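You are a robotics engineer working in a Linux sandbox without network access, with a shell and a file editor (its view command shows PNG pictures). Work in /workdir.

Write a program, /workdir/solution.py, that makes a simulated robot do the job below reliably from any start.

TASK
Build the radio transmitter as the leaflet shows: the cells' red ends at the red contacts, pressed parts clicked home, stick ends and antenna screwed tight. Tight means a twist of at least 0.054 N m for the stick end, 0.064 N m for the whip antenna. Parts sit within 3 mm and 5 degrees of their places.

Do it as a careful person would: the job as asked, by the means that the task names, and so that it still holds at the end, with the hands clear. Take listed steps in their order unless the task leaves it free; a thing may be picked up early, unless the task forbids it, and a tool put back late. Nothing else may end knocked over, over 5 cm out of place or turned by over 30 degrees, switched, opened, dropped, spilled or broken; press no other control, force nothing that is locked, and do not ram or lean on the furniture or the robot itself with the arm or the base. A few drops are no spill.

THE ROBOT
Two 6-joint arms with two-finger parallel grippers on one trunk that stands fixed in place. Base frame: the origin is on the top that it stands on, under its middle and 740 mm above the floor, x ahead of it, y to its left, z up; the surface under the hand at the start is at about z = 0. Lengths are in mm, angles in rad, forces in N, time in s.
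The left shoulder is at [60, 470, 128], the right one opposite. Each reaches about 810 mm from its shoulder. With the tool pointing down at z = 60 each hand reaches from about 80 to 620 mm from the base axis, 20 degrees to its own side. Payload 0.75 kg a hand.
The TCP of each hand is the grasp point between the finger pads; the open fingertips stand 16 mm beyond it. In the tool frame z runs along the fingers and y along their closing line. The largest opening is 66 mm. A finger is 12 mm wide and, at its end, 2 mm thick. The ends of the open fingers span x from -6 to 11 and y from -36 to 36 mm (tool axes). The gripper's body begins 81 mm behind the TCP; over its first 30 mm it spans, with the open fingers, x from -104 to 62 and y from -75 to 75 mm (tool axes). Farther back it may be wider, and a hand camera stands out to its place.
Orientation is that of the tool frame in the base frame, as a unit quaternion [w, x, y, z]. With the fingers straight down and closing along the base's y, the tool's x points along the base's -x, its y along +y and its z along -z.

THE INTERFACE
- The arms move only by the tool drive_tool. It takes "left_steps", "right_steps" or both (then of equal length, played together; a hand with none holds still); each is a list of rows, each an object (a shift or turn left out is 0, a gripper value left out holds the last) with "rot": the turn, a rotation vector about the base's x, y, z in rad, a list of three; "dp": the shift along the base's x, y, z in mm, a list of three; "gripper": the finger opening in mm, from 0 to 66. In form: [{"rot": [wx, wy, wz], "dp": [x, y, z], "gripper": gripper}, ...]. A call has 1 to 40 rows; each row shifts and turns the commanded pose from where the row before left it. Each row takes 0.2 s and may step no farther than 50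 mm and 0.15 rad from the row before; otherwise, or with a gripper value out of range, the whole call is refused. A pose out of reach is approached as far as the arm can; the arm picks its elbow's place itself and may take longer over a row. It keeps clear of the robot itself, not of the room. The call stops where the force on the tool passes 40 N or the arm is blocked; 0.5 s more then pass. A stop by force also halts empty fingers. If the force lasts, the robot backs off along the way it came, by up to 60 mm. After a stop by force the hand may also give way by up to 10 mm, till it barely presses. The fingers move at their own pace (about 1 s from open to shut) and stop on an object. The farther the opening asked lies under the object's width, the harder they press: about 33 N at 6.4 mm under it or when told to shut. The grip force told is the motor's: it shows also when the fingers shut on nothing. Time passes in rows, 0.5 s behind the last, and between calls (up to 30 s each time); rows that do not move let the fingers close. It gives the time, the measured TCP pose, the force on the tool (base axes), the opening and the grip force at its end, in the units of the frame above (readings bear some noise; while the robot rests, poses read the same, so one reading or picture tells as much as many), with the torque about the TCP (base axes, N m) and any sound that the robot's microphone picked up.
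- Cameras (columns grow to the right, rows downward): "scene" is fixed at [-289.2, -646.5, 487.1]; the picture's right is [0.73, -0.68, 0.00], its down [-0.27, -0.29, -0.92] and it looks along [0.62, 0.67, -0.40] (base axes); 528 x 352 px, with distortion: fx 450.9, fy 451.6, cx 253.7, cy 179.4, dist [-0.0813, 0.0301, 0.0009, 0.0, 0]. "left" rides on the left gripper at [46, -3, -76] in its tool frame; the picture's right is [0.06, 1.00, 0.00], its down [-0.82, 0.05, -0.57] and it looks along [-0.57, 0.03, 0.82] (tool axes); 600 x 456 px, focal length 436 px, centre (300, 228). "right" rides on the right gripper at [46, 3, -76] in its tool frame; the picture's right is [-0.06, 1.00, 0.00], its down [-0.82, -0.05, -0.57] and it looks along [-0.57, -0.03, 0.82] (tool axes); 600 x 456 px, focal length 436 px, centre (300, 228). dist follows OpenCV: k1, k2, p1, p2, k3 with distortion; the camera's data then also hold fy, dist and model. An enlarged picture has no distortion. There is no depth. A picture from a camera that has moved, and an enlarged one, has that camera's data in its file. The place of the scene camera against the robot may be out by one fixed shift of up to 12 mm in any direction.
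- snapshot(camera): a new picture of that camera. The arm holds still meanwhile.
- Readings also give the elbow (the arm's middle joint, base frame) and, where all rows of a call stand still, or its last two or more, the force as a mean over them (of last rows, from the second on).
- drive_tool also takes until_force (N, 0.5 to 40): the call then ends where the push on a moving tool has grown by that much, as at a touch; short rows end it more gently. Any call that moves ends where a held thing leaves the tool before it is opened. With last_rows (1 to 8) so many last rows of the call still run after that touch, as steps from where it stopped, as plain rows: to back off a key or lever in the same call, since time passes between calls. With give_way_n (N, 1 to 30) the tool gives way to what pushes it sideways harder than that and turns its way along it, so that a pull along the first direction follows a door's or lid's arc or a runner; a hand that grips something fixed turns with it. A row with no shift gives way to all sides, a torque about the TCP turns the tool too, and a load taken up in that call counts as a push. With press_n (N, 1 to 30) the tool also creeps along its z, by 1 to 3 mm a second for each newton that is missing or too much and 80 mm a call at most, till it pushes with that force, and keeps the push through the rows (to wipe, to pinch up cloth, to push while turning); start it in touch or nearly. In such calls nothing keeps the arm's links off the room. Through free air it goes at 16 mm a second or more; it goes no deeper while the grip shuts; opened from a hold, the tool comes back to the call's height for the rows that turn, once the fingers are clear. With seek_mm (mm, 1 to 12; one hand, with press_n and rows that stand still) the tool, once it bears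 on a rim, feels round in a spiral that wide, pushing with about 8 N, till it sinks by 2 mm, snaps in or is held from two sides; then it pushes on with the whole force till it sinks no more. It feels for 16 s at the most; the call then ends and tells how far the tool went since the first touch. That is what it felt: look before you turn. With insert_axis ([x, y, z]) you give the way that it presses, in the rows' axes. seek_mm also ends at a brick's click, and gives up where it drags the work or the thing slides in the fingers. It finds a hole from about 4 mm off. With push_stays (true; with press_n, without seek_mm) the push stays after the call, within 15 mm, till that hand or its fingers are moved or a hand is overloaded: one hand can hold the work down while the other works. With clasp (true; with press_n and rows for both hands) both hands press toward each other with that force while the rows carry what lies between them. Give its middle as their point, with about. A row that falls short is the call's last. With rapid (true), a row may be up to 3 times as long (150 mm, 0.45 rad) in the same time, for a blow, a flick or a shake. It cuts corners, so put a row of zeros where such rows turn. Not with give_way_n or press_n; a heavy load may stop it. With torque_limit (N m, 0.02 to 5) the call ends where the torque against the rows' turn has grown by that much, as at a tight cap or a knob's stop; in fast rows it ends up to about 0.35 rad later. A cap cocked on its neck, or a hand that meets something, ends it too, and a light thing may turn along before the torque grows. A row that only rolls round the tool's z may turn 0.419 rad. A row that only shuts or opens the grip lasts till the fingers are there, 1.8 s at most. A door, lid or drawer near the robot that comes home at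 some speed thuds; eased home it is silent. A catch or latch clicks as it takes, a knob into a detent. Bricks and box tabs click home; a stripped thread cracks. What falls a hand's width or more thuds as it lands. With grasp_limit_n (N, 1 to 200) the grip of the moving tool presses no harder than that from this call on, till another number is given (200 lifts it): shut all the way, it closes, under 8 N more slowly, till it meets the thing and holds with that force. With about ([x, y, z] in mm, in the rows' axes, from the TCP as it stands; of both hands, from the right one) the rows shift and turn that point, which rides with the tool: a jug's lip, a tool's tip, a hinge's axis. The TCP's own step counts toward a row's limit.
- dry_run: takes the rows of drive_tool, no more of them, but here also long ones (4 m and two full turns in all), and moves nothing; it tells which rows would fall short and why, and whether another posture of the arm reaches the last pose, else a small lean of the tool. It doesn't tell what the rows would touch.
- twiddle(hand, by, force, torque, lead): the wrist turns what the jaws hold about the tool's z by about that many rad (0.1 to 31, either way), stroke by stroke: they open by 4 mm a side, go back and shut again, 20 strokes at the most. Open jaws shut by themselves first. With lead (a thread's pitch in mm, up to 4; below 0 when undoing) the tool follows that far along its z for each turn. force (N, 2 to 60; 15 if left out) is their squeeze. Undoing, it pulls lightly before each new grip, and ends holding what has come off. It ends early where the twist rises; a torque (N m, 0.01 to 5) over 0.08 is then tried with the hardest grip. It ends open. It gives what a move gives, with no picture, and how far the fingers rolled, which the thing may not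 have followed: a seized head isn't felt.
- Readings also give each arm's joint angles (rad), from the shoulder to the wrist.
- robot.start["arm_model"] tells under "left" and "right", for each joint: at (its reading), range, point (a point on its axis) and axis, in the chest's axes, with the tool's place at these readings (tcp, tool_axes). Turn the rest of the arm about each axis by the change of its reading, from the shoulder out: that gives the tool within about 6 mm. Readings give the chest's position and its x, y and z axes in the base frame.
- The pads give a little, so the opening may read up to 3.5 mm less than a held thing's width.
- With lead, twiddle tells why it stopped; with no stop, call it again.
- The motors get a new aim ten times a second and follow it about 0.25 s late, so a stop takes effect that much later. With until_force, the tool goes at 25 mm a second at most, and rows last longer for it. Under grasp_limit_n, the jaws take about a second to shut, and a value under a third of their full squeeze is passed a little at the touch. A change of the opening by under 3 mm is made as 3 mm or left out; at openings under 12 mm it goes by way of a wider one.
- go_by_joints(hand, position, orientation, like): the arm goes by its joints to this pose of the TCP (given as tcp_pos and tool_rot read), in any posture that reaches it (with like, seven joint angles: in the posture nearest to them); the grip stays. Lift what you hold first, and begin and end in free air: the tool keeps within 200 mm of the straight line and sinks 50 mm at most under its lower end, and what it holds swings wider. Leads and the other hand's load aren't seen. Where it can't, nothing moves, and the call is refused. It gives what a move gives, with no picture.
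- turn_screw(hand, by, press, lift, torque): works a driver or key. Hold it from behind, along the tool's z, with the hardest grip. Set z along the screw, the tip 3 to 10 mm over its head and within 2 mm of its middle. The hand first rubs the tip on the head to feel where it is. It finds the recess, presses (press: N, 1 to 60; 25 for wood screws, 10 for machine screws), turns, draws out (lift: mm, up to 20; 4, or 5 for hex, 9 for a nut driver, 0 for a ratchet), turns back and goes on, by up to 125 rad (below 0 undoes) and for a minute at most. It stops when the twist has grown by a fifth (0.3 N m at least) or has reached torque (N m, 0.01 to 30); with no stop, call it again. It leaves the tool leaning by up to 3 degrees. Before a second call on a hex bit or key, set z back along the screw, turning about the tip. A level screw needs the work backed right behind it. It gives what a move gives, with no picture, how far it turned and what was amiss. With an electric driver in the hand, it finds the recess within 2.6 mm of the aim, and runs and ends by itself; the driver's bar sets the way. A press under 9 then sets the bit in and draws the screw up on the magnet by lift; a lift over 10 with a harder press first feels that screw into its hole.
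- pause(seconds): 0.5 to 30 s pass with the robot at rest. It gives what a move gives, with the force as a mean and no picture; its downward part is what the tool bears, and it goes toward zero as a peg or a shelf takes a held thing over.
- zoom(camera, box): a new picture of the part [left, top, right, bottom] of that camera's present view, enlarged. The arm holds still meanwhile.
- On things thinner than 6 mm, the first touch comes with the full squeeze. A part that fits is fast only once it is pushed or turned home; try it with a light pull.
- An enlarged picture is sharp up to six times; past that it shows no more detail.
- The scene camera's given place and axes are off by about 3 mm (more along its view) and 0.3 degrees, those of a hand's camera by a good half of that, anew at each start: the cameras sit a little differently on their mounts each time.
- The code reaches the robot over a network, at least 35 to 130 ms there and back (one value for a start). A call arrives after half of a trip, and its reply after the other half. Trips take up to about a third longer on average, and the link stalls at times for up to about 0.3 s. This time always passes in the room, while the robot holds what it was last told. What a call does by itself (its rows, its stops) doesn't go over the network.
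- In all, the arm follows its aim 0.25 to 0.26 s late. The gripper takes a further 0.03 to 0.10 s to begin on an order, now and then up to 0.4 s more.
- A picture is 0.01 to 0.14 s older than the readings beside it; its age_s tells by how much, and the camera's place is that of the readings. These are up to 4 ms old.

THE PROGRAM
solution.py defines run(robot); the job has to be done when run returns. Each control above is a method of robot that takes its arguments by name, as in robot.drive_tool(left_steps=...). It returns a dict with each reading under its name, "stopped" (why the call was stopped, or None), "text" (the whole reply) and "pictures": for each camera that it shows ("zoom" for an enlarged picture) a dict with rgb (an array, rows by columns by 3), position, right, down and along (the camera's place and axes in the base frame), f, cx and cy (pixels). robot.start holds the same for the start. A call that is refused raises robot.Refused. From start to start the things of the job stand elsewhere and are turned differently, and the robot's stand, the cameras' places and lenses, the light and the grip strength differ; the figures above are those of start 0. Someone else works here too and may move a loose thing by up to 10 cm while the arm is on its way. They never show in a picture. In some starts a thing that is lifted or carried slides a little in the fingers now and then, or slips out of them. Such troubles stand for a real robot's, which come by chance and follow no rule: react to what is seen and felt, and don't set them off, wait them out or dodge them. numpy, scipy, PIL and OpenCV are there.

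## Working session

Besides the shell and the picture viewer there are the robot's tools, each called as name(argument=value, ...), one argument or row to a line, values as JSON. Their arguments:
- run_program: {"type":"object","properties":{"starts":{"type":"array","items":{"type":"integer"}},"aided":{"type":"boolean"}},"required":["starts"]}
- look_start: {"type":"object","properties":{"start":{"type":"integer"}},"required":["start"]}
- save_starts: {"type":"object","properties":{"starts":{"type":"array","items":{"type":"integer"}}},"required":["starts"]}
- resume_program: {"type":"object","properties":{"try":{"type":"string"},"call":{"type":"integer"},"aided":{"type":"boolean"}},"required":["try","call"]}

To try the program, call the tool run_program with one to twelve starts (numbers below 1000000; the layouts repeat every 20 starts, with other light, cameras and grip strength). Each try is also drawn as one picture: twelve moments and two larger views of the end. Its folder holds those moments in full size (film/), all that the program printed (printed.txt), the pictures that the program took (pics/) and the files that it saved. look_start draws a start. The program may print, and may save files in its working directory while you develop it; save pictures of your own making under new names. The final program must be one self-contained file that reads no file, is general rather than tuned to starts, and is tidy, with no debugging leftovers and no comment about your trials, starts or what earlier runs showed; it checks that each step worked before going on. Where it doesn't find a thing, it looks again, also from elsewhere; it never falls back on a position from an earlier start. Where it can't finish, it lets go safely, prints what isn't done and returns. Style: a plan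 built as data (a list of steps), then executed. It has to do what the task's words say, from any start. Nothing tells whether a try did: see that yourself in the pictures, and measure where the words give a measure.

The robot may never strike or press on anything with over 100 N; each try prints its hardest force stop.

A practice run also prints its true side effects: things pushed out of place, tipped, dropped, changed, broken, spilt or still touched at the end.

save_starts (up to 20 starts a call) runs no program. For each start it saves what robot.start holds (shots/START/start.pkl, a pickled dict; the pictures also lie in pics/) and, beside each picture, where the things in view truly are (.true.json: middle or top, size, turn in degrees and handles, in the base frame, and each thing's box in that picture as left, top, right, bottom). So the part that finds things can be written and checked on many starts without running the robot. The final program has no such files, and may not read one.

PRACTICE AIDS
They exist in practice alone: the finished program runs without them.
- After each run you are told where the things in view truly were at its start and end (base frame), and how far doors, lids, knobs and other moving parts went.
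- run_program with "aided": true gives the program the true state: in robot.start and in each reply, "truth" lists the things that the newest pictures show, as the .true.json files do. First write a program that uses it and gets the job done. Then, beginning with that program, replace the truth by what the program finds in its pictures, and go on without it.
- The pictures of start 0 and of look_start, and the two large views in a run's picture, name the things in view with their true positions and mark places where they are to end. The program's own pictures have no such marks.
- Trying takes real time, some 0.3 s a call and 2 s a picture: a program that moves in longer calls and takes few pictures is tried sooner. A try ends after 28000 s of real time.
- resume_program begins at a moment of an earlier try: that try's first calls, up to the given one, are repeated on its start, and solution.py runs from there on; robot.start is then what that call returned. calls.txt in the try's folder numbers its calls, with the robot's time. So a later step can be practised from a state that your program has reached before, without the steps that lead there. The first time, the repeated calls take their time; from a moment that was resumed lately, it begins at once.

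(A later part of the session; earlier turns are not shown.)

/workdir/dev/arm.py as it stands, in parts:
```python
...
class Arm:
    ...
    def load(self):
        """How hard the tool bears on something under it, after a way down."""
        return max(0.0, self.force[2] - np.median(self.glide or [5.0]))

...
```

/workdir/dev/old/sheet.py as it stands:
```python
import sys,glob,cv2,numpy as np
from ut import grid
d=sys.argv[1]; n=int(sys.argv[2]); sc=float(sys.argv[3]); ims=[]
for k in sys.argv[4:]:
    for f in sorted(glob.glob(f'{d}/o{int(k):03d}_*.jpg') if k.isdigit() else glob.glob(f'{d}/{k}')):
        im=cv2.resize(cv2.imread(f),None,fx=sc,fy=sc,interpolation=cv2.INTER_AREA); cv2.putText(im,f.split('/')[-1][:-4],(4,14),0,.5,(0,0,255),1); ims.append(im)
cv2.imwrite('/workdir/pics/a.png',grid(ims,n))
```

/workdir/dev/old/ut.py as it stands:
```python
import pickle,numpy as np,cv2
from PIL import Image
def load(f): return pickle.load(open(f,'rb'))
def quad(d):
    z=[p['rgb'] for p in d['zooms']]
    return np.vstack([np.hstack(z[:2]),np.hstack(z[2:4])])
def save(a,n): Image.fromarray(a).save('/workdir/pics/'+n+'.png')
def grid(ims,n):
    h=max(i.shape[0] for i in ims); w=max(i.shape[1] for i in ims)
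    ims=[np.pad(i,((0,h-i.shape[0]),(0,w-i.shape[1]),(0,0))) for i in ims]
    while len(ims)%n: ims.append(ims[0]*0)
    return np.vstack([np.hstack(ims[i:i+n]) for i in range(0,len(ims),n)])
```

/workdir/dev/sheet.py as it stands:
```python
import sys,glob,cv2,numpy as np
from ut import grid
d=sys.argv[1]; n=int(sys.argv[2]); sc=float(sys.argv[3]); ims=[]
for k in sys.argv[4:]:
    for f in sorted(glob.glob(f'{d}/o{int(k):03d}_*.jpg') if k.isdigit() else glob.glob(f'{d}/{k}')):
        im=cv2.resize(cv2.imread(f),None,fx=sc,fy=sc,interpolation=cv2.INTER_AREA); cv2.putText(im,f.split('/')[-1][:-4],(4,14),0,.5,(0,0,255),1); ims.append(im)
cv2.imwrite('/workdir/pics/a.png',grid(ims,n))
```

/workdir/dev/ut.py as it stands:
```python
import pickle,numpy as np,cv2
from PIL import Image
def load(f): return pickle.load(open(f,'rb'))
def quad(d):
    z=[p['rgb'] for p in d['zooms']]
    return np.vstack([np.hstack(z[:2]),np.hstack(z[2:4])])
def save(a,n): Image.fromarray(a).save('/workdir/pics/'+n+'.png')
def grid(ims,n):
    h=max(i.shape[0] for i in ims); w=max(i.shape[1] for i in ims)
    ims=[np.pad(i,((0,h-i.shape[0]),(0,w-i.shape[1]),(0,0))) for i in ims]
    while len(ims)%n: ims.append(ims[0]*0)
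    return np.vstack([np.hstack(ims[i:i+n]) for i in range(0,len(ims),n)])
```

```bash
cd /workdir; awk '/===== first cell/,/===== second cell/' runs/040_start60/log.txt | grep -v "twist" | cut -c1-200 | head -75; echo ......; awk '/===== second stick/,0' runs/040_start60/log.txt | grep -v "twist" | cut -c1-220 | head -110
```

```text
===== first cell real 170 cpu 6 sim 103.8 MB 295
STATE 3 call 82
case? right 0.53 0.79 334 [259.39 -18.57   0.14] 89.7
candidates 0.0 [(0.85, 9, array([ 174., -306.])), (0.82, 9, array([ 175., -177.]))]
inspect cell 9 [ 173.99 -306.      3.  ] [0.99 0.04 0.99 0.94 0.03 0.94] 0.99 102 [ 172.75 -308.52   -2.06] [  0.02   0.02 -81.87]
      pic 2
   painted [0.9 1. ]
choose 0.34 17.7 [-7.05  0.   20.24] [-0.97  0.   -0.25] [1. 0. 0.] pick alone 0.3
hover [7. 7.] 0.0 0 [-0.  0.  0.  0.  0.  0.] [ 172.75 -308.52   -2.06] [  0.02   0.02 -81.87]
      pic 3
TROUBLE first cell the cell has moved
case? right 0.52 0.8 340 [259.33 -18.12  -0.2 ] 89.62
candidates 0.0 [(0.83, 9, array([ 176., -178.])), (0.71, 9, array([ 133., -241.]))]
inspect cell 9 [ 176.11 -177.52    3.  ] [1.   0.02 1.   0.94 0.03 0.94] 1.0 105 [ 174.67 -175.07   -1.52] [-0.03  0.04 76.58]
      pic 4
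   painted [0.98 1.  ]
choose 0.31 17.7 [-3.  0. 20.] [-1.  0.  0.] [1. 0. 0.] pick alone 0.28
hover [7. 7.] 1.0 144 [-0.1   0.76  0.5   0.17 -0.04 -0.04] [ 174.57 -174.31   -1.02] [ 0.09 -0.11 76.54]
      pic 5
   down 15 [ 0.69  0.26  0.82  0.25 -0.07 -0.19] [-0.3  1.5  3.3] 2.9
   down 5 [ 0.68 -1.03 -0.56 -0.07 -0.05 -0.02] [0.5 1.1 3.1] 2.4
   down 0 [ 0.52 -0.54 -0.67 -0.21  0.02 -0.21] [0.1 0.  2.9] 1.9
gripped 16.8 17.7 [0.7 1.5 5.3]
in hand 0.88 122 [ 0.36 -0.13 -0.98  0.41 -1.82 -0.17] [-3.12 -0.11 18.34] 16.8
      pic 6
sight [0.85] 271 [-0.17 -0.22 -0.64  0.02 -0.03  0.01]
      pic 7
   down 36 [ 0.64 -4.22 -2.82 -0.32  0.32 -0.21] [-4.5 -7.6 -0.5] 0.0
   down 28 [-0.65 -0.68  0.51 -0.56  0.47 -0.16] [-3.5 -7.8  0.8] 0.0
   down 22 [ 0.68  1.78  1.3  -0.22  0.29 -0.14] [-1.4 -2.1  1.4] 0.6
in hand 0.81 104 [-0.65 -0.02  0.52  0.24  0.42  0.02] [-3.76 -0.12 18.86] 16.8
      pic 8
sight [0.85] 233 [-0.07  0.14  0.29 -0.04 -0.02  0.01]
      pic 9
   aim [ -0.38  -2.83 -22.54   0.53   0.04   0.11]
   down 19.5 [ 0.18  1.07 -1.32 -0.56  0.04 -0.17] [1.2 1.8 2. ] 0.0
   down 18.6 [-0.56  0.11 -1.98 -0.67  0.11 -0.15] [1.1 2.6 1.5] 0.0
   down 17.8 [-0.56 -0.06 -1.37 -0.71  0.12 -0.16] [-0.2 -0.4  0.5] 0.0
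   down 17.2 [-0.56 -0.06 -0.77 -0.71  0.12 -0.16] [-0.7 -1.3 -0.3] 0.0
   down 16.7 [ 0.26 -0.55 -0.28 -0.71  0.13 -0.16] [-2.3 -5.6 -0.1] 0.0
   down 15.5 [ 0.35 -0.64  0.92 -0.71  0.13 -0.17] [-2.8 -2.9  0.1] 0.0
   down 13.5 [ 0.74  0.29  1.89 -0.54  0.03 -0.16] [-0.8 -1.9  2.8] 0.8
   press 0.0 13.73 [297.74 -63.12] [-0.2 -1.3  2.2] 16.8
   press 0.74 13.04 [298.2 -62.9] [-0.5 -2.3  5.5] 16.8
   press 1.32 11.64 [297.92 -62.85] [-0.1 -0.7  6.3] 16.8
   press 2.07 10.66 [298.06 -63.27] [-1.3 -0.8  5.6] 16.8
   press 2.32 8.98 [297.89 -63.29] [-1.8 -1.5  6.2] 16.8
   press 2.64 7.69 [297.92 -63.67] [-0.5 -1.   5.4] 16.8
   press 2.36 5.66 [297.79 -63.87] [-0.2 -1.1  4.8] 16.8
   press 3.16 5.05 [297.59 -64.  ] [-1.9 -3.9  7.1] 16.8
   press 4.09 3.98 [297.59 -64.  ] [-4.  -7.9  7.3] 16.8
   press 5.74 3.81 [297.58 -64.02] [-1.3 -1.5  9.9] 16.8
   press 7.27 3.08 [297.54 -63.87] [-0.4 -0.6 12. ] 16.8
   press 8.8 2.58 [297.33 -63.83] [-5.1 -7.6 13.8] 16.8
   press 10.86 2.58 [297.33 -63.83] [-1.7 -2.1 18.3] 16.8
   press 13.12 2.57 [297.36 -63.86] [-3.8 -7.3 18.1] 16.8
   press 15.27 2.44 [297.42 -63.77] [-1.7 -2.3 23.3] 16.8
   press 17.5 2.45 [297.29 -63.63] [-3.5 -4.6 23.9] 16.8
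   press 19.2 1.83 [297.58 -63.62] [-4.8 -8.3 23.3] 16.8
   press 20.14 0.61 [297.44 -63.55] [-1.5 -2.7 25.3] 16.8
   press 20.0 -1.49 [297.67 -63.04] [-1.1 -1.3 28.1] 16.5
   press 21.3 -1.57 [297.66 -62.97] [-2.1 -3.1 28.3] 16.5
   press 18.68 -6.91 [297.63 -63.31] [-2.1 -4.  22.7] 14.2
pressed -6.91 []
   press 4.9 0.02 [297.66 -63.16] [-1.9 -2.4  6.9] 14.2
   press 7.2 0.02 [297.66 -63.16] [ 0.5 -0.5  8.1] 14.2
   press 9.49 0.02 [297.66 -63.16] [ 1.6  3.9 13.2] 14.2
   press 11.79 0.02 [297.66 -63.16] [ 1.4  1.1 14.5] 14.2
   press 14.1 0.03 [297.63 -63.13] [ 0.2  1.5 16.8] 14.2
   press 16.36 -0.01 [297.57 -63.33] [ 2.6  3.5 19.4] 14.2
   press 18.72 0.08 [297.55 -63.29] [ 1.1  1.4 23.9] 14.2
   press 21.02 0.09 [297.67 -63.35] [-1.4 -2.1 23. ] 14.2
   press 23.32 0.09 [297.67 -63.35] [-3.  -4.3 23.7] 14.2
   press 25.62 0.09 [297.67 -63.35] [ 1.5  3.  31.1] 14.2
   press 27.94 0.12 [297.72 -63.28] [ 0.3 -0.6 30.6] 14.2
......
===== second stick end real 1522 cpu 69 sim 1069.5 MB 339
STATE 13 call 942
candidates 0.0 [(1.01, 0.0, array([ 330., -181.])), (0.8, 0.0, array([ 399., -340.])), (0.83, 6, array([497.,  12.])), (0.77, 6, array([ 401., -333.]))]
inspect stick end 0.0 [ 330.13 -181.19    3.  ] [ 0.94  0.04  0.02  0.01  0.94  0.9   0.03 -0.04 -0.05  0.9 ] 0.94 126 [ 330.64 -180.83    3.35] [ 0.01  0.05 -0.87]
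      pic 136
   painted [1.]
choose 0.33 12 [ 1.15 -2.77 23.  ] [-0.38  0.92  0.  ] [1. 0. 0.] pick alone 0.36
hover [7. 7.] 0.71 141 [ 0.18 -0.12  1.04  0.07  0.05 -0.39] [ 330.82 -180.95    4.39] [ 0.08  0.1  -1.26]
      pic 137
   down 15 [-0.81  0.64 -0.1  -0.19  0.04  0.3 ] [0.2 0.1 4.1] 0.9
   down 5 [ 0.05  0.92 -0.32 -0.14  0.03  0.22] [0.8 0.9 3.2] 0.0
   down 0 [ 0.03  0.08 -0.26 -0.16  0.01  0.17] [0.7 0.2 3. ] 0.0
gripped 10.6 12 [0.6 1.1 5.6]
in hand 0.67 78 [ 0.73 -0.18  1.4  -0.23  4.68 -0.19] [ 3.72 -0.14 24.14] 10.6
      pic 138
sight [0.82] 217 [ 0.07 -0.01  0.13 -0.02 -0.05  0.11]
      pic 139
   down 29 [  0.65  -1.79 -17.09  -1.51   0.99  -0.23] [ 4.2 13.2 -0.8] 0.0
   down 21 [ 0.86 -2.79 -3.75 -1.92  0.94 -0.39] [ 1.5  2.5 -4.3] 0.0
   down 15 [ 0.15  0.62  7.05 -1.29  0.72 -0.38] [ 0.2 -1.6 -2.9] 0.0
in hand 0.75 82 [-0.19  0.02  0.64 -0.07  0.32 -0.12] [ 3.53 -0.12 24.77] 10.6
      pic 140
sight [0.86] 222 [-0.1  -0.17 -0.01  0.02 -0.   -0.05]
      pic 141
   aim [ -0.61  -1.08 -22.11   1.36  -0.98  -0.  ]
   down 12.5 [ 0.2   1.76 -3.77 -0.5   0.42 -0.11] [ 5.5 13.5  0.2] 0.0
   down 11.6 [-0.26  0.35 -2.73 -0.4   0.29 -0.14] [ 4.1 12.5 -0.8] 0.0
   down 8.5 [-0.06 -0.65  0.38 -0.32  0.2  -0.25] [ 4.7 12.   0. ] 0.0
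   down 6.5 [ 0.02  0.24  2.62 -0.09  0.14 -0.22] [ 2.6  9.8 -0.9] 0.0
   press 0.93 8.94 [240.01  27.93] [ 4.2 10.3  0. ] 10.6
   press 0.16 5.47 [239.56  26.64] [ 3.5 10.9  0. ] 10.6
   press 1.23 5.48 [239.6   27.06] [2.4 7.1 0.6] 10.6
   press 2.87 5.28 [239.75  27.29] [2.8 6.  0. ] 10.6
   press 3.72 4.06 [239.19  25.5 ] [ 0.   0.6 -0.7] 10.6
   press 5.23 4.19 [239.16  25.52] [0.6 3.4 0.4] 10.6
   press 6.25 3.11 [239.44  25.82] [2.  4.5 1.7] 10.6
   press 7.5 2.81 [239.62  25.99] [2.4 5.7 3.9] 10.6
pressed 2.81 []
sight [0.84] 213 [-0.02 -0.05 -0.21 -0.   -0.03  0.01]
      pic 142
set 0.28 52 [-0.32 -0.33 -0.08 -0.04  0.57  0.01]
      pic 143
sight [0.91] 350 [ 0.1   0.14  0.37 -0.01 -0.02 -0.02]
      pic 144
set 0.28 53 [-0.38 -0.07  0.07 -0.74  0.63  0.02]
      pic 145
TROUBLE second stick end the stick end doesn't stand on its thread
case? right 0.61 0.94 204 [256.95 -24.22   0.15] 87.98
case? right 0.62 0.92 194 [256.81 -23.9    0.02] 88.0
candidates 33.0 [(1.04, 0.0, array([232.,  24.])), (0.95, 0.0, array([207., -21.])), (1.03, 6, array([239.,  23.])), (0.9, 6, array([292.,  -4.])), (0.87, 6, array([290., -46.]))]
inspect stick end 0.0 [232.06  23.92  36.  ] [ 0.82  0.36  0.    0.14  0.77  0.66  0.36 -0.06  0.08  0.64] 0.82 84 [232.92  22.61  36.77] [ 0.    0.04 -0.09]
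      pic 146
   painted [1.]
choose 0.23 12 [ 2.77  1.15 23.  ] [-0.92 -0.38  0.  ] [-0. -1.  0.] pick alone 0.26
hover [7. 7.] 0.25 47 [ 0.98  0.31  2.1  -0.09  0.05 -1.89] [233.9   22.92  38.87] [-0.08  0.09 -1.98]
      pic 147
TROUBLE second stick end the stick end has moved
case? right 0.61 0.93 192 [257.13 -24.29  -0.02] 87.95
candidates 0.0 [(0.77, 0.0, array([ 400., -342.])), (0.71, 0.0, array([516., -15.])), (0.88, 6, array([498.,  12.])), (0.8, 6, array([ 460., -165.]))]
inspect stick end 0.0 [ 459.94 -164.52    3.  ] [ 0.    0.01  0.53  0.45  0.   -0.06 -0.05  0.51  0.47 -0.06 -0.12 -0.12] 0.53 53 [ 485.8  -145.89    2.65] [ 0.09  0.   -0.42]
      pic 148
inspect stick end 0.0 [ 400.34 -341.61    3.  ] [ 0.22  0.2   0.01  0.    0.31  0.31  0.17 -0.05 -0.06  0.26  0.28  0.29] 0.32 64 [ 400.72 -340.54   17.58] [-2.79 -0.56  0.22]
      pic 149
candidates 0.0 [(0.76, 0.0, array([ 401., -340.])), (0.7, 0.0, array([516., -16.])), (0.66, 0.0, array([507.,   2.])), (0.83, 6, array([498.,  13.])), (0.81, 6, array([ 460., -170.])), (0.78, 6, array([495.,   1.]))]
inspect stick end 0.0 [ 460.04 -169.65    3.  ] [ 0.04  0.    0.54  0.2   0.   -0.02 -0.06  0.48  0.13 -0.06 -0.08 -0.1 ] 0.54 55 [ 485.25 -145.76    3.21] [ 0.02 -0.04  0.64]
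      pic 150
inspect stick end 0.0 [ 400.52 -339.73    3.  ] [ 0.28  0.07  0.    0.    0.19  0.3   0.04 -0.06 -0.06  0.33  0.26  0.37] 0.38 74 [ 400.49 -340.48   16.8 ] [-2.32 -0.7  -0.19]
      pic 151
candidates 0.0 [(0.79, 0.0, array([ 397., -342.])), (0.69, 0.0, array([516., -15.])), (0.65, 0.0, array([507.,   3.])), (0.56, 0.0, array([513.,  23.])), (0.82, 6, array([498.,  12.])), (0.81, 6, array([ 460., -158.])), 
inspect stick end 0.0 [ 460.15 -157.7     3.  ] [ 0.01  0.    0.48  0.55  0.11 -0.05 -0.06  0.52  0.47  0.05 -0.11 -0.08] 0.55 56 [ 485.43 -128.14    2.14] [ 0.   -0.    1.62]
      pic 152
   painted [1.]
choose -1.22 12 [-3. -0. 23.] [1. 0. 0.] [-0.71 -0.71  0.  ] pick alone -1.19
hover [1.2 1.2] 0.28 65 [ 0.05  0.39 -0.77 -0.06  0.05  1.03] [ 485.49 -127.75    1.36] [-0.05  0.04  2.65]
      pic 153
TROUBLE second stick end the stick end has moved
case? right 0.6 0.94 197 [256.73 -24.16   0.24] 87.98
candidates 0.0 [(0.78, 0.0, array([ 401., -340.])), (0.68, 0.0, array([517., -15.])), (0.84, 6, array([498.,  11.])), (0.82, 6, array([ 460., -170.]))]
inspect stick end 0.0 [ 459.98 -170.05    3.  ] [ 0.    0.06  0.52  0.16  0.   -0.06 -0.    0.52  0.15 -0.06 -0.12 -0.12] 0.52 52 [ 485.15 -145.55    3.39] [ 0.01  0.   -1.09]
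      pic 154
inspect stick end 0.0 [ 400.95 -339.63    3.  ] [ 0.31  0.09  0.    0.    0.29  0.16  0.03 -0.06 -0.06  0.18  0.26  0.33] 0.34 69 [ 401.21 -339.91   19.51] [ 2.08 -2.18  0.86]
      pic 155
candidates 0.0 [(0.81, 0.0, array([ 401., -340.])), (0.68, 0.0, array([516., -15.])), (0.63, 0.0, array([507.,   2.])), (0.86, 6, array([498.,  12.])), (0.83, 6, array([ 460., -169.])), (0.72, 6, array([ 460., -191.]))]
inspect stick end 0.0 [ 460.17 -169.02    3.  ] [ 0.    0.06  0.5   0.19  0.   -0.06 -0.    0.51  0.13 -0.06 -0.12 -0.12] 0.51 57 [ 485.43 -145.13    2.91] [ 1.72 -0.27  0.43]
      pic 156
inspect stick end 0.0 [ 400.54 -340.07    3.  ] [ 0.23  0.06  0.    0.01  0.32  0.31  0.01 -0.06 -0.05  0.31  0.25  0.31] 0.32 43 [ 400.36 -340.52    4.66] [-0.    0.    0.03]
      pic 157
inspect stick end 0.0 [ 460.17 -191.02    3.  ] [ 0.    0.    0.42  0.14  0.   -0.06 -0.06  0.37  0.18 -0.06 -0.12 -0.1 ] 0.56 32 [ 486.   -142.28    3.78] [ 8.76 -1.51  0.42]
      pic 158
   painted [1.]
choose -0.55 12 [-2.77 -1.15 23.  ] [0.92 0.38 0.  ] [-0.92 -0.38  0.  ] pick alone -0.52
hover [1.73 7.  ] 0.24 42 [ 0.34 -0.24 -0.59 -0.09  0.02  1.37] [ 486.34 -142.52    3.19] [ 8.69 -1.39  1.79]
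      pic 159
TROUBLE second stick end the stick end has moved
case? right 0.61 0.93 208 [256.91 -24.13   0.42] 87.98
candidates 0.0 [(0.79, 0.0, array([ 401., -340.])), (0.7, 0.0, array([517., -15.])), (0.86, 6, array([499.,  11.])), (0.78, 6, array([ 462., -166.]))]
inspect stick end 0.0 [ 400.69 -339.82    3.  ] [ 0.22  0.08  0.    0.    0.29  0.18  0.03 -0.06 -0.06  0.24  0.31  0.29] 0.32 49 [ 400.11 -340.86    5.27] [-5.96 -8.   -0.08]
      pic 160
inspect stick end 0.0 [ 461.51 -165.84    3.  ] [ 0.    0.01  0.54  0.54  0.   -0.06 -0.05  0.5   0.48 -0.06 -0.12 -0.12] 0.54 55 [ 487.32 -146.08    2.19] [-0.    0.02 -0.62]
      pic 161
candidates 0.0 [(0.77, 0.0, array([ 398., -342.])), (0.68, 0.0, array([517., -15.])), (0.67, 0.0, array([508.,   3.])), (0.86, 6, array([499.,  12.])), (0.8, 6, array([ 462., -173.])), (0.8, 6, array([ 461., -157.]))]
inspect stick end 0.0 [ 461.98 -172.88    3.  ] [ 0.    0.03  0.56  0.2   0.01 -0.06 -0.03  0.48  0.17 -0.05 -0.12 -0.12] 0.56 57 [ 486.86 -145.18    2.4 ] [0.04 0.05 2.37]
      pic 162
   painted [1.]
choose -1.2 12 [-3. -0. 23.] [1. 0. 0.] [-0.71 -0.71  0.  ] pick alone -1.17
hover [1.2 1.2] 0.21 47 [ 0.34 -0.35  0.15 -0.   -0.09  0.48] [ 487.2  -145.53    2.54] [ 0.03 -0.05  2.85]
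      pic 163
TROUBLE second stick end the stick end has moved
case? right 0.62 0.93 200 [256.6  -24.12   0.13] 87.98
candidates 0.0 [(0.78, 0.0, array([ 400., -340.])), (0.69, 0.0, array([517., -16.])), (0.85, 6, array([499.,  12.])), (0.8, 6, array([ 461., -169.]))]
```

```bash
cd /workdir; python3 - <<'E'
import json,glob
for s in range(20):
    f=glob.glob('shots/%d/pics/*scene*.true.json'%s)
    t=json.load(open(f[0]))
    things=t if isinstance(t,list) else t.get('things',t)
    out=[]
    for x in things:
        if 'leaflet' in x['name'] or 'tray' in x['name']: out.append({k:v for k,v in x.items() if k!='box'} if s<2 else (x['name'][:6],x.get('middle'),x.get('size'),x.get('turn',x.get('turned'))))
    print(s,out)
E
```

```text
0 [{'name': 'transmitter leaflet', 'centre': [562.0, -17.0, 133.0], 'size': [420.0, 193.0, 265.0], 'yaw': -90.0, 'tilt': 0, 'foot_top_z': [0.0, 265.0]}, {'name': 'gimbal tray', 'centre': [325.0, -263.0, 8.0], 'size': [230.0, 240.0, 16.0], 'yaw': -90.0, 'tilt': 0, 'foot_top_z': [0.0, 16.0]}, {'name': 'face plate tray', 'centre': [268.0, 292.0, 7.0], 'size': [230.0, 240.0, 14.0], 'yaw': -74.0, 'tilt': 0, 'foot_top_z': [0.0, 14.0]}]
1 [{'name': 'gimbal tray', 'centre': [292.0, -252.0, 8.0], 'size': [230.0, 240.0, 16.0], 'yaw': -91.0, 'tilt': 0, 'foot_top_z': [0.0, 16.0]}, {'name': 'transmitter leaflet', 'centre': [537.0, -95.0, 133.0], 'size': [420.0, 193.0, 265.0], 'yaw': -88.0, 'tilt': 0, 'foot_top_z': [0.0, 265.0]}, {'name': 'face plate tray', 'centre': [265.0, 257.0, 7.0], 'size': [230.0, 240.0, 14.0], 'yaw': -85.0, 'tilt': 0, 'foot_top_z': [0.0, 14.0]}]
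2 [('gimbal', None, [230.0, 240.0, 16.0], None), ('face p', None, [230.0, 240.0, 14.0], None), ('transm', None, [420.0, 193.0, 265.0], None)]
3 [('transm', None, [420.0, 193.0, 265.0], None), ('gimbal', None, [230.0, 240.0, 16.0], None), ('face p', None, [230.0, 240.0, 14.0], None)]
4 [('gimbal', None, [230.0, 240.0, 16.0], None), ('transm', None, [420.0, 193.0, 265.0], None), ('face p', None, [230.0, 240.0, 14.0], None)]
5 [('transm', None, [420.0, 193.0, 265.0], None), ('gimbal', None, [230.0, 240.0, 16.0], None), ('face p', None, [230.0, 240.0, 14.0], None)]
6 [('transm', None, [420.0, 193.0, 265.0], None), ('gimbal', None, [230.0, 240.0, 16.0], None), ('face p', None, [230.0, 240.0, 14.0], None)]
7 [('gimbal', None, [230.0, 240.0, 16.0], None), ('transm', None, [420.0, 193.0, 265.0], None), ('face p', None, [230.0, 240.0, 14.0], None)]
8 [('gimbal', None, [230.0, 240.0, 16.0], None), ('transm', None, [420.0, 193.0, 265.0], None), ('face p', None, [230.0, 240.0, 14.0], None)]
9 [('gimbal', None, [230.0, 240.0, 16.0], None), ('transm', None, [420.0, 193.0, 265.0], None), ('face p', None, [230.0, 240.0, 14.0], None)]
10 [('gimbal', None, [230.0, 240.0, 16.0], None), ('transm', None, [420.0, 193.0, 265.0], None), ('face p', None, [230.0, 240.0, 14.0], None)]
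11 [('gimbal', None, [230.0, 240.0, 16.0], None), ('face p', None, [230.0, 240.0, 14.0], None), ('transm', None, [420.0, 193.0, 265.0], None)]
12 [('gimbal', None, [230.0, 240.0, 16.0], None), ('face p', None, [230.0, 240.0, 14.0], None), ('transm', None, [420.0, 193.0, 265.0], None)]
13 [('transm', None, [420.0, 193.0, 265.0], None), ('gimbal', None, [230.0, 240.0, 16.0], None), ('face p', None, [230.0, 240.0, 14.0], None)]
14 [('gimbal', None, [230.0, 240.0, 16.0], None), ('transm', None, [420.0, 193.0, 265.0], None), ('face p', None, [230.0, 240.0, 14.0], None)]
15 [('transm', None, [420.0, 193.0, 265.0], None), ('face p', None, [230.0, 240.0, 14.0], None), ('gimbal', None, [230.0, 240.0, 16.0], None)]
16 [('gimbal', None, [230.0, 240.0, 16.0], None), ('transm', None, [420.0, 193.0, 265.0], None), ('face p', None, [230.0, 240.0, 14.0], None)]
17 [('transm', None, [420.0, 193.0, 265.0], None), ('gimbal', None, [230.0, 240.0, 16.0], None), ('face p', None, [230.0, 240.0, 14.0], None)]
18 [('gimbal', None, [230.0, 240.0, 16.0], None), ('transm', None, [420.0, 193.0, 265.0], None), ('face p', None, [230.0, 240.0, 14.0], None)]
19 [('face p', None, [230.0, 240.0, 14.0], None), ('transm', None, [420.0, 193.0, 265.0], None), ('gimbal', None, [230.0, 240.0, 16.0], None)]
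```

```bash
cd /workdir; python3 - <<'E'
import json,glob
for s in range(20):
    f=glob.glob('shots/%d/pics/*scene*.true.json'%s)
    t=json.load(open(f[0]))
    things=t if isinstance(t,list) else t.get('things',t)
    print(s,[(x['name'][:13],x['centre'][:2],x['yaw']) for x in sorted(things,key=lambda x:x['name']) if 'leaflet' in x['name'] or 'tray' in x['name']], max(x['centre'][0] for x in things if 'leaflet' not in x['name']))
E
cd dev; python3 sheet.py ../runs/040_start60 3 0.8 143 145 146 147 153 159; python3 - <<'E'
import cv2,numpy as np,glob
a=cv2.imread('/workdir/pics/a.png')
ims=[cv2.imread(sorted(glob.glob('/workdir/shots/%d/pics/*scene.png'%s))[0]) for s in (0,14,19)]
b=np.hstack([cv2.resize(i,(480,320)) for i in ims])
cv2.imwrite('/workdir/pics/a.png',np.vstack([a,b]))
E
```

```text
0 [('face plate tr', [268.0, 292.0], -74.0), ('gimbal tray', [325.0, -263.0], -90.0), ('transmitter l', [562.0, -17.0], -90.0)] 433.0
1 [('face plate tr', [265.0, 257.0], -85.0), ('gimbal tray', [292.0, -252.0], -91.0), ('transmitter l', [537.0, -95.0], -88.0)] 431.0
2 [('face plate tr', [274.0, 212.0], -76.0), ('gimbal tray', [286.0, -280.0], -78.0), ('transmitter l', [557.0, -11.0], -91.0)] 430.0
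3 [('face plate tr', [287.0, 291.0], -104.0), ('gimbal tray', [302.0, -252.0], -90.0), ('transmitter l', [561.0, 34.0], -94.0)] 372.0
4 [('face plate tr', [362.0, 343.0], -86.0), ('gimbal tray', [333.0, -196.0], -93.0), ('transmitter l', [620.0, 109.0], -90.0)] 423.0
5 [('face plate tr', [280.0, 256.0], -84.0), ('gimbal tray', [319.0, -244.0], 0.0), ('transmitter l', [562.0, 17.0], -87.0)] 399.0
6 [('face plate tr', [318.0, 277.0], -90.0), ('gimbal tray', [294.0, -241.0], -88.0), ('transmitter l', [566.0, 62.0], -88.0)] 394.0
7 [('face plate tr', [274.0, 290.0], -76.0), ('gimbal tray', [320.0, -245.0], -90.0), ('transmitter l', [561.0, 2.0], -91.0)] 418.0
8 [('face plate tr', [285.0, 278.0], -98.0), ('gimbal tray', [300.0, -245.0], -90.0), ('transmitter l', [549.0, -79.0], -90.0)] 377.0
9 [('face plate tr', [270.0, 236.0], -107.0), ('gimbal tray', [317.0, -246.0], -78.0), ('transmitter l', [575.0, 9.0], -89.0)] 402.0
10 [('face plate tr', [249.0, 258.0], -96.0), ('gimbal tray', [250.0, -245.0], -90.0), ('transmitter l', [502.0, 4.0], -89.0)] 350.0
11 [('face plate tr', [352.0, 337.0], -100.0), ('gimbal tray', [340.0, -218.0], -91.0), ('transmitter l', [619.0, 40.0], -88.0)] 411.0
12 [('face plate tr', [374.0, 311.0], -88.0), ('gimbal tray', [359.0, -200.0], -89.0), ('transmitter l', [624.0, 90.0], -90.0)] 431.0
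13 [('face plate tr', [291.0, 266.0], -92.0), ('gimbal tray', [296.0, -252.0], -105.0), ('transmitter l', [560.0, 21.0], -89.0)] 431.0
14 [('face plate tr', [334.0, 328.0], -101.0), ('gimbal tray', [382.0, -227.0], -90.0), ('transmitter l', [626.0, 20.0], -90.0)] 483.0
15 [('face plate tr', [299.0, 248.0], -99.0), ('gimbal tray', [320.0, -245.0], -90.0), ('transmitter l', [558.0, 19.0], -89.0)] 427.0
16 [('face plate tr', [349.0, 310.0], -93.0), ('gimbal tray', [352.0, -198.0], -90.0), ('transmitter l', [602.0, 19.0], -93.0)] 422.0
17 [('face plate tr', [297.0, 278.0], -81.0), ('gimbal tray', [300.0, -245.0], -90.0), ('transmitter l', [563.0, 72.0], -89.0)] 408.0
18 [('face plate tr', [280.0, 242.0], -89.0), ('gimbal tray', [313.0, -240.0], -88.0), ('transmitter l', [554.0, -27.0], -91.0)] 386.0
19 [('face plate tr', [337.0, 231.0], -99.0), ('gimbal tray', [350.0, -268.0], -85.0), ('transmitter l', [606.0, -78.0], -89.0)] 467.0
```

View /workdir/pics/a.png

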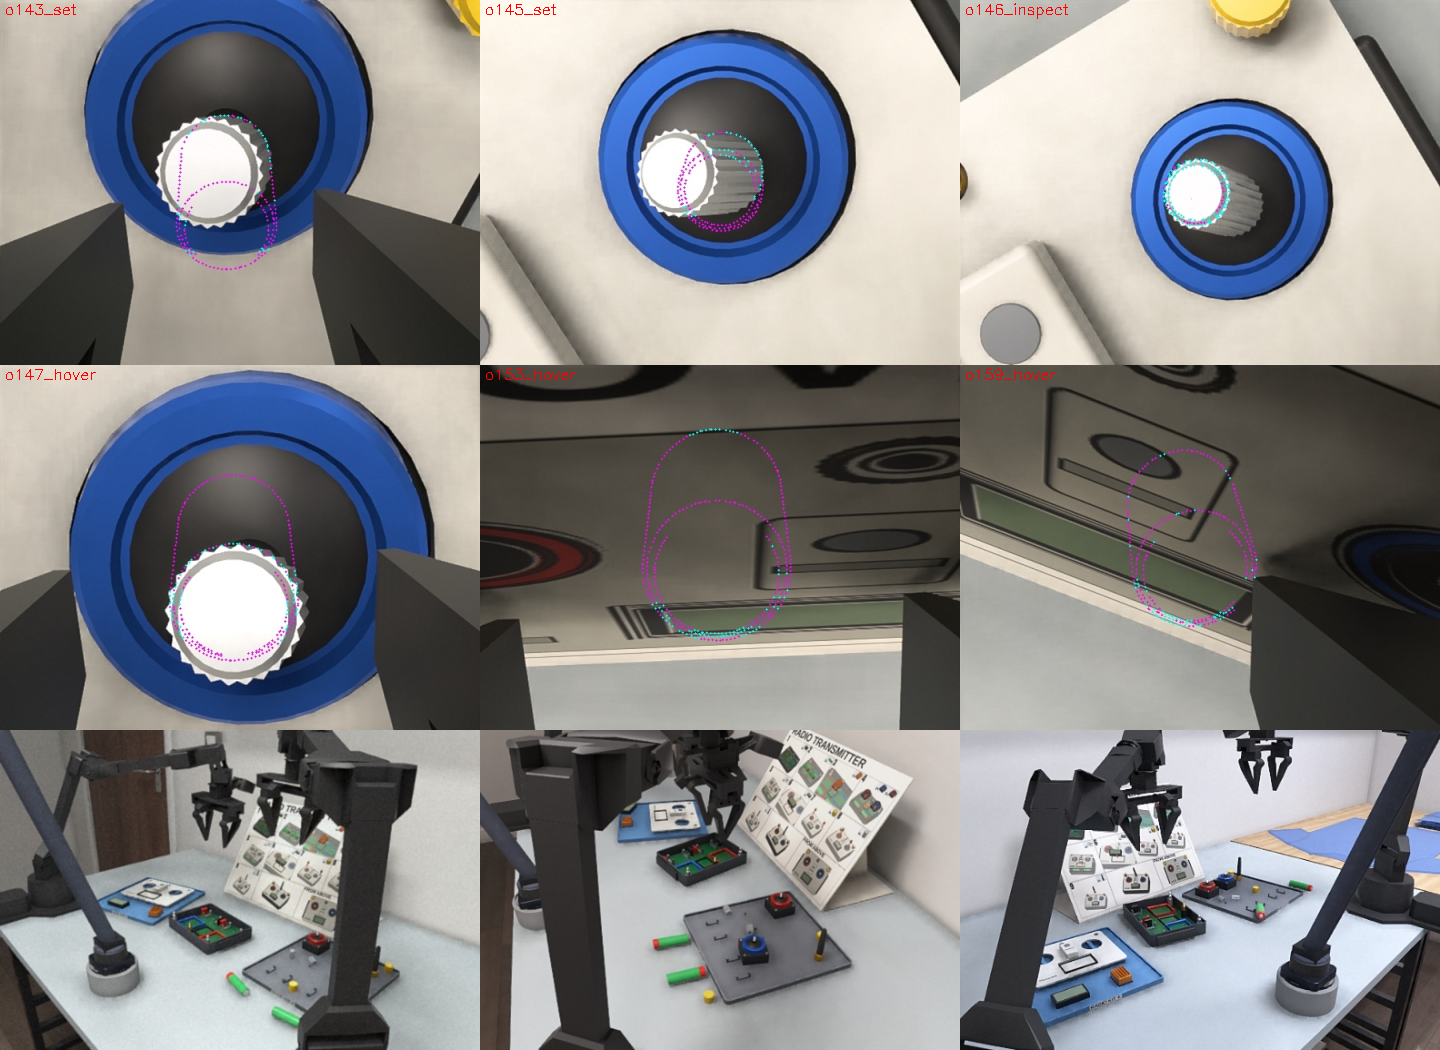

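```bash
cd /workdir; sed -n '950,985p' runs/040_start60/calls.txt | cut -c1-330; ls runs/040_start60/pics | tail -3;  grep -n "case ease\|case goal" runs/040_start*/log.txt | cut -c1-150
```

```text
950 1080.7 s drive_tool
951 1081.5 s drive_tool
952 1082.7 s drive_tool
953 1084.1 s drive_tool
954 1085.6 s drive_tool
955 1087.8 s drive_tool
956 1088.7 s drive_tool
957 1088.8 s zoom
958 1088.9 s snapshot
959 1089.8 s drive_tool
960 1090.6 s drive_tool
961 1091.4 s drive_tool
962 1091.4 s zoom
963 1091.5 s snapshot
964 1092.5 s drive_tool
965 1093.2 s drive_tool
966 1094.0 s drive_tool
967 1094.8 s drive_tool
968 1095.8 s drive_tool
969 1096.7 s drive_tool
970 1097.7 s drive_tool
971 1098.7 s drive_tool
972 1099.7 s drive_tool
973 1100.6 s drive_tool
974 1101.6 s drive_tool
975 1102.6 s drive_tool
976 1103.8 s drive_tool
977 1105.8 s drive_tool
978 1105.8 s snapshot
979 1106.0 s zoom
980 1107.0 s drive_tool
981 1108.8 s drive_tool
982 1108.9 s snapshot
983 1109.0 s zoom
984 1110.1 s drive_tool
985 1111.3 s drive_tool
986_right.png
999_right.json
999_right.png
runs/040_start54/log.txt:13:case ease -117.45 [380.41  66.41   0.05] -164.04
runs/040_start54/log.txt:14:case goal [245.   -15.   190.01] 18.1 27.590698
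runs/040_start54/log.txt:36:case ease 22.43 [244.92 -19.6    0.21] -170.39
runs/040_start55/log.txt:20:case ease -38.67 [273.35  -4.91  -0.57] -85.82
runs/040_start55/log.txt:21:case goal [230.   -35.   190.01] 15.33 21.5907
runs/040_start55/log.txt:41:case ease 14.67 [230.01 -34.58   0.33] -169.35
runs/040_start56/log.txt:18:case ease -83.06 [359.81  38.76   0.05] 98.05
runs/040_start56/log.txt:19:case goal [225.    -5.   190.01] 16.49 12.0
runs/040_start56/log.txt:25:case ease -85.14 [361.46  40.15   0.17] 98.54
runs/040_start56/log.txt:26:case goal [225.    -5.   190.01] 16.49 18.0
runs/040_start56/log.txt:46:case ease 14.52 [223.48  -3.48   0.28] -169.27
runs/040_start57/log.txt:20:case ease -18.61 [269.32  14.43   0.21] -170.51
runs/040_start57/log.txt:21:case goal [255.   -20.   180.01] 21.49 30.0
runs/040_start57/log.txt:44:case ease -5.7 [224.92 -31.49   0.17] 176.42
runs/040_start57/log.txt:45:case goal [255.   -20.   180.01] 21.49 30.0
runs/040_start57/log.txt:66:case ease -2.6 [281.91  -7.7    0.09] -177.01
runs/040_start57/log.txt:67:case goal [255.   -20.   180.01] 21.49 30.0
runs/040_start57/log.txt:90:case ease -1.18 [228.15 -32.16   0.34] 177.47
runs/040_start57/log.txt:91:case goal [255.   -20.   180.01] 21.49 30.0
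runs/040_start57/log.txt:112:case ease -1.43 [278.74  -7.36   0.13] -177.04
runs/040_start57/log.txt:113:case goal [255.   -20.   180.01] 21.49 30.0
runs/040_start57/log.txt:134:case ease -0.37 [228.81 -31.61   0.32] 177.72
runs/040_start57/log.txt:135:case goal [255.   -20.   180.01] 21.49 30.0
runs/040_start58/log.txt:18:case ease -5.64 [216.34   1.08  -0.42] -30.9
runs/040_start58/log.txt:19:case goal [250.   -20.   180.01] 23.5 30.0
runs/040_start58/log.txt:39:case ease 22.41 [252.31 -20.34  -0.05] 179.59
runs/040_start59/log.txt:19:case ease -8.61 [288.1  -42.04   0.25] 162.43
runs/040_start59/log.txt:20:case goal [255.   -20.   180.01] 21.49 30.0
runs/040_start59/log.txt:41:case ease 20.98 [256.22 -20.14   0.28] -179.72
runs/040_start60/log.txt:20:case ease -44.37 [276.71  36.    -0.24] 85.09
runs/040_start60/log.txt:21:case goal [260.   -20.    90.01] 17.46 21.0
runs/040_start60/log.txt:41:case ease 16.11 [259.29 -18.02   0.14] 89.56
runs/040_start65/log.txt:20:case ease -24.49 [284.36  15.14  -0.39] 88.81
runs/040_start65/log.txt:21:case goal [240.   -25.   180.01] 15.09 27.0
runs/040_start65/log.txt:41:case ease 16.67 [240.65 -28.16  -0.04] -179.87
runs/040_start67/log.txt:20:case ease -21.58 [296.77   8.29  -0.04] 176.7
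runs/040_start67/log.txt:21:case goal [250.   -10.   180.01] 14.61 30.0
runs/040_start67/log.txt:42:case ease 15.17 [248.85 -10.15  -0.27] -179.85
```

```bash
cd /workdir; sed -n '1,92p' runs/040_start57/log.txt | cut -c1-220
```

```text
===== look round with the left hand real 0 cpu 0 sim 0 MB 120
STATE 0 call 0
case? left 0.58 0.79 333 [247.59  28.82  11.63] -169.67
study left 1.5 0.5 0.7 523 [ 2.19 -0.84 -0.19 -0.36  2.53  0.66]
study left -1.5 0.5 0.75 529 [-0.23 -2.35  0.58 -0.77 -0.09 -0.2 ]
study left 0 0.1 0.85 541 [ 0.2  -1.35  0.7   0.11  0.3  -0.02]
study left 2.4 0.1 0.86 505 [ 0.19  0.37  0.14 -0.23  0.22  0.04]
study left -2.4 0.1 0.69 553 [-0.23  0.06 -0.15 -0.23  0.13  0.02]
===== look round with the right hand real 61 cpu 1 sim 31.5 MB 195
STATE 1 call 25
case? right 0.42 0.81 304 [264.8   19.07   2.83] -171.18
study right 1.5 0.5 0.8 566 [-0.18 -2.44 -1.51  0.14  0.11  0.33]
study right -1.5 0.5 0.7 591 [ 0.45  0.8   0.03 -0.55  0.05 -0.02]
study right 0 0.1 0.9 555 [-0.16 -0.08  0.25 -0.22 -0.17 -0.04]
study right 2.4 0.1 0.74 579 [ 0.29 -0.29 -0.45 -0.14  0.02 -0.06]
study right -2.4 0.1 0.89 537 [-0.19  0.    0.04  0.17  0.02  0.  ]
align right [-25.04 -14.03  -0.05] [-2.98 -0.09] 1.92 [ 0.    0.03 -0.13 -0.83  0.25 -0.76]
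===== set the case within reach real 113 cpu 3 sim 65.1 MB 244
STATE 2 call 50
case ease -18.61 [269.32  14.43   0.21] -170.51
case goal [255.   -20.   180.01] 21.49 30.0
case grasp 0.19 left [ -3.  -64.5  35. ] [1. 0. 0.]
case? left 0.49 0.79 337 [294.06  28.8   -0.15] -167.83
align left [24.74 14.37  0.05] [-0.11 -3.01] 1.42 [-0.01  0.35 -0.29  6.33 -3.73  1.1 ]
hover [7. 7.] 0.79 366 [ 1.16 -1.12 -0.17 -0.05 -0.06 -0.12] [295.22  27.67  -0.32] [   0.08   -0.08 -167.95]
      pic 1
   down 15 [-1.29  0.29  1.05  0.38  0.12 -0.13] [0.5 0.3 3.5] 0.0
   down 5 [-0.97 -0.17 -0.36  0.4   0.13 -0.42] [ 0.7 -1.   2.5] 0.0
   down 0 [-0.45 -0.21  0.03  0.4   0.13 -0.48] [ 1.1 -1.   1.8] 0.0
gripped 2.7 3 [-0.4  0.3  7.4]
   down 14 [ 2.33  0.19 -0.63  0.04 -0.08  0.13] [ 0.3 -1.4  1.1] 0.0
   down 9 [-0.79 -1.13  1.34 -0.05 -0.02 -0.21] [ 1.5 -1.  -0.3] 0.0
   SAID left stopped in row 10 (left hand): the force on the tool changed by as much as was asked; the commanded pose now lies on the row's line, as far along as t
set down [-0.77  0.12 -0.55 -0.23  0.01 -0.45] [-0.9  0.2 -0.8] stopped in row 10 (left hand): the force on the tool changed by as much as was asked; the commanded pose now lies on the row's line, as far along as the too
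case? left 0.47 0.84 331 [251.41 -19.24   0.22] 179.14
study left 1.1 0.1 0.8 502 [ 0.42 -0.59  0.35 -0.19  0.14 -0.14]
study left -1.1 0.1 0.77 461 [-0.03  0.33  0.24 -0.1   0.01  0.01]
case? right 0.38 0.81 325 [225.13 -31.53   0.78] 176.45
align right [-26.38 -12.23  -0.04] [-2.86 -0.11] 2.31 [ 0.    0.03 -0.13 -0.83  0.25 -0.76]
case? right 0.42 0.82 343 [225.01 -31.55   0.68] 176.47
study right 1.1 0.1 0.78 501 [-0.2  -0.06 -0.03 -0.04 -0.08 -0.04]
study right -1.1 0.1 0.88 530 [ 0.15  0.11 -0.37  0.05 -0.16  0.01]
align right [-26.58 -12.19  -0.04] [-2.88 -0.11] 2.26 [-0.    0.04 -0.14 -0.82  0.24 -0.73]
case ease -5.7 [224.92 -31.49   0.17] 176.42
case goal [255.   -20.   180.01] 21.49 30.0
case grasp 0.13 right [-31.   64.5  35. ] [1. 0. 0.]
hover [7. 7.] 0.81 334 [ 0.38  0.28 -0.31  0.17 -0.12  0.01] [225.3  -31.2   -0.15] [ -0.18  -0.26 176.42]
      pic 2
   down 15 [-1.05 -0.06  1.93  0.05 -0.03  0.1 ] [-0.6  0.5  2.9] 0.0
   down 5 [ 1.67 -0.38 -0.79  0.06 -0.02  0.14] [-0.1  1.2  2.6] 0.0
   down 0 [ 1.68 -0.74 -0.96  0.1  -0.05  0.12] [0.6 2.  2.7] 0.0
gripped 2.7 3 [1.9 3.6 5.6]
   down 14 [ 0.44 -1.08  1.55 -0.04 -0.26  0.32] [-0.4  1.2  0.4] 0.0
   down 9 [ 0.62 -0.61  0.83 -0.13 -0.2   0.27] [1.2 1.9 0.7] 0.0
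   SAID right stopped in row 10 (right hand): the force on the tool changed by as much as was asked; the commanded pose now lies on the row's line, as far along as 
set down [ 1.58 -0.68 -1.46 -0.1  -0.11  0.25] [-1.3 -2.5 -1.9] stopped in row 10 (right hand): the force on the tool changed by as much as was asked; the commanded pose now lies on the row's line, as far along as the to
case? right 0.48 0.8 317 [255.83 -20.74   0.44] -179.42
study right 1.1 0.1 0.88 553 [-0.27 -0.4   0.28  0.03  0.05 -0.02]
study right -1.1 0.1 0.86 549 [ 0.41  0.21 -0.2   0.15 -0.1   0.02]
case? left 0.49 0.81 337 [281.7   -7.19  -0.22] -176.85
align left [25.83 13.81  0.04] [-0.11 -2.93] 1.63 [-0.02  0.36 -0.22  6.33 -3.76  1.28]
case? left 0.45 0.84 344 [281.52  -7.73   0.05] -176.84
study left 1.1 0.1 0.79 490 [ 0.75 -0.19 -0.02 -0.11  0.13 -0.17]
study left -1.1 0.1 0.85 515 [ 0.17  0.5  -0.01  0.11  0.11 -0.1 ]
align left [26.05 13.3   0.04] [-0.2  -2.87] 1.67 [-0.04  0.36 -0.22  6.33 -3.78  1.3 ]
case ease -2.6 [281.91  -7.7    0.09] -177.01
case goal [255.   -20.   180.01] 21.49 30.0
case grasp 0.18 left [ -3.  -64.5  35. ] [1. 0. 0.]
hover [7. 7.] 0.77 369 [ 0.41 -0.43 -0.66  0.03 -0.06 -0.02] [282.33  -8.13  -0.56] [   0.09    0.04 -177.03]
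      pic 3
   down 15 [-1.23  0.59 -0.54  0.15  0.13 -0.06] [ 0.1 -1.9  3.8] 1.3
   down 5 [ 0.49  0.11 -0.39  0.2   0.14 -0.26] [ 1.6 -0.7  3.1] 0.3
   down 0 [ 0.82  0.19 -0.73  0.16  0.11 -0.29] [ 1.3 -1.1  4.1] 1.0
gripped 2.7 3 [-0.4 -0.5  6.2]
   down 14 [0.21 0.26 0.46 0.01 0.24 0.04] [ 0.6 -1.6 -0.2] 0.0
   down 9 [-0.1  -0.19  0.17 -0.1   0.31  0.08] [ 1.4 -1.4  1.3] 0.0
   SAID left stopped in row 9 (left hand): the force on the tool changed by as much as was asked; the commanded pose now lies on the row's line, as far along as th
set down [-0.24 -0.1  -0.89 -0.23  0.34  0.1 ] [-0.6 -0.2 -0.6] stopped in row 9 (left hand): the force on the tool changed by as much as was asked; the commanded pose now lies on the row's line, as far along as the tool
case? left 0.49 0.85 339 [254.48 -19.44   0.18] 180.0
study left 1.1 0.1 0.83 535 [ 0.23 -0.74  0.29 -0.16  0.04 -0.15]
study left -1.1 0.1 0.81 429 [ 0.1   0.2   0.22 -0.03  0.09  0.  ]
case? right 0.4 0.81 320 [228.11 -32.07   0.8 ] 177.56
align right [-26.36 -12.34  -0.04] [-2.77 -0.2 ] 2.61 [-0.    0.07 -0.17 -0.83  0.27 -0.76]
case? right 0.46 0.8 337 [228.13 -32.07   0.76] 177.52
study right 1.1 0.1 0.78 499 [-0.04 -0.07  0.27 -0.11 -0.11 -0.03]
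study right -1.1 0.1 0.89 552 [ 0.17 -0.13 -0.19  0.03 -0.11 -0.  ]
align right [-26.32 -12.43  -0.04] [-2.8  -0.16] 2.53 [-0.    0.06 -0.17 -0.84  0.27 -0.72]
===== first cell real 317 cpu 10 sim 200.1 MB 297
STATE 3 call 152
case ease -1.18 [228.15 -32.16   0.34] 177.47
case goal [255.   -20.   180.01] 21.49 30.0
case grasp 0.13 right [-31.   64.5  35. ] [1. 0. 0.]
```

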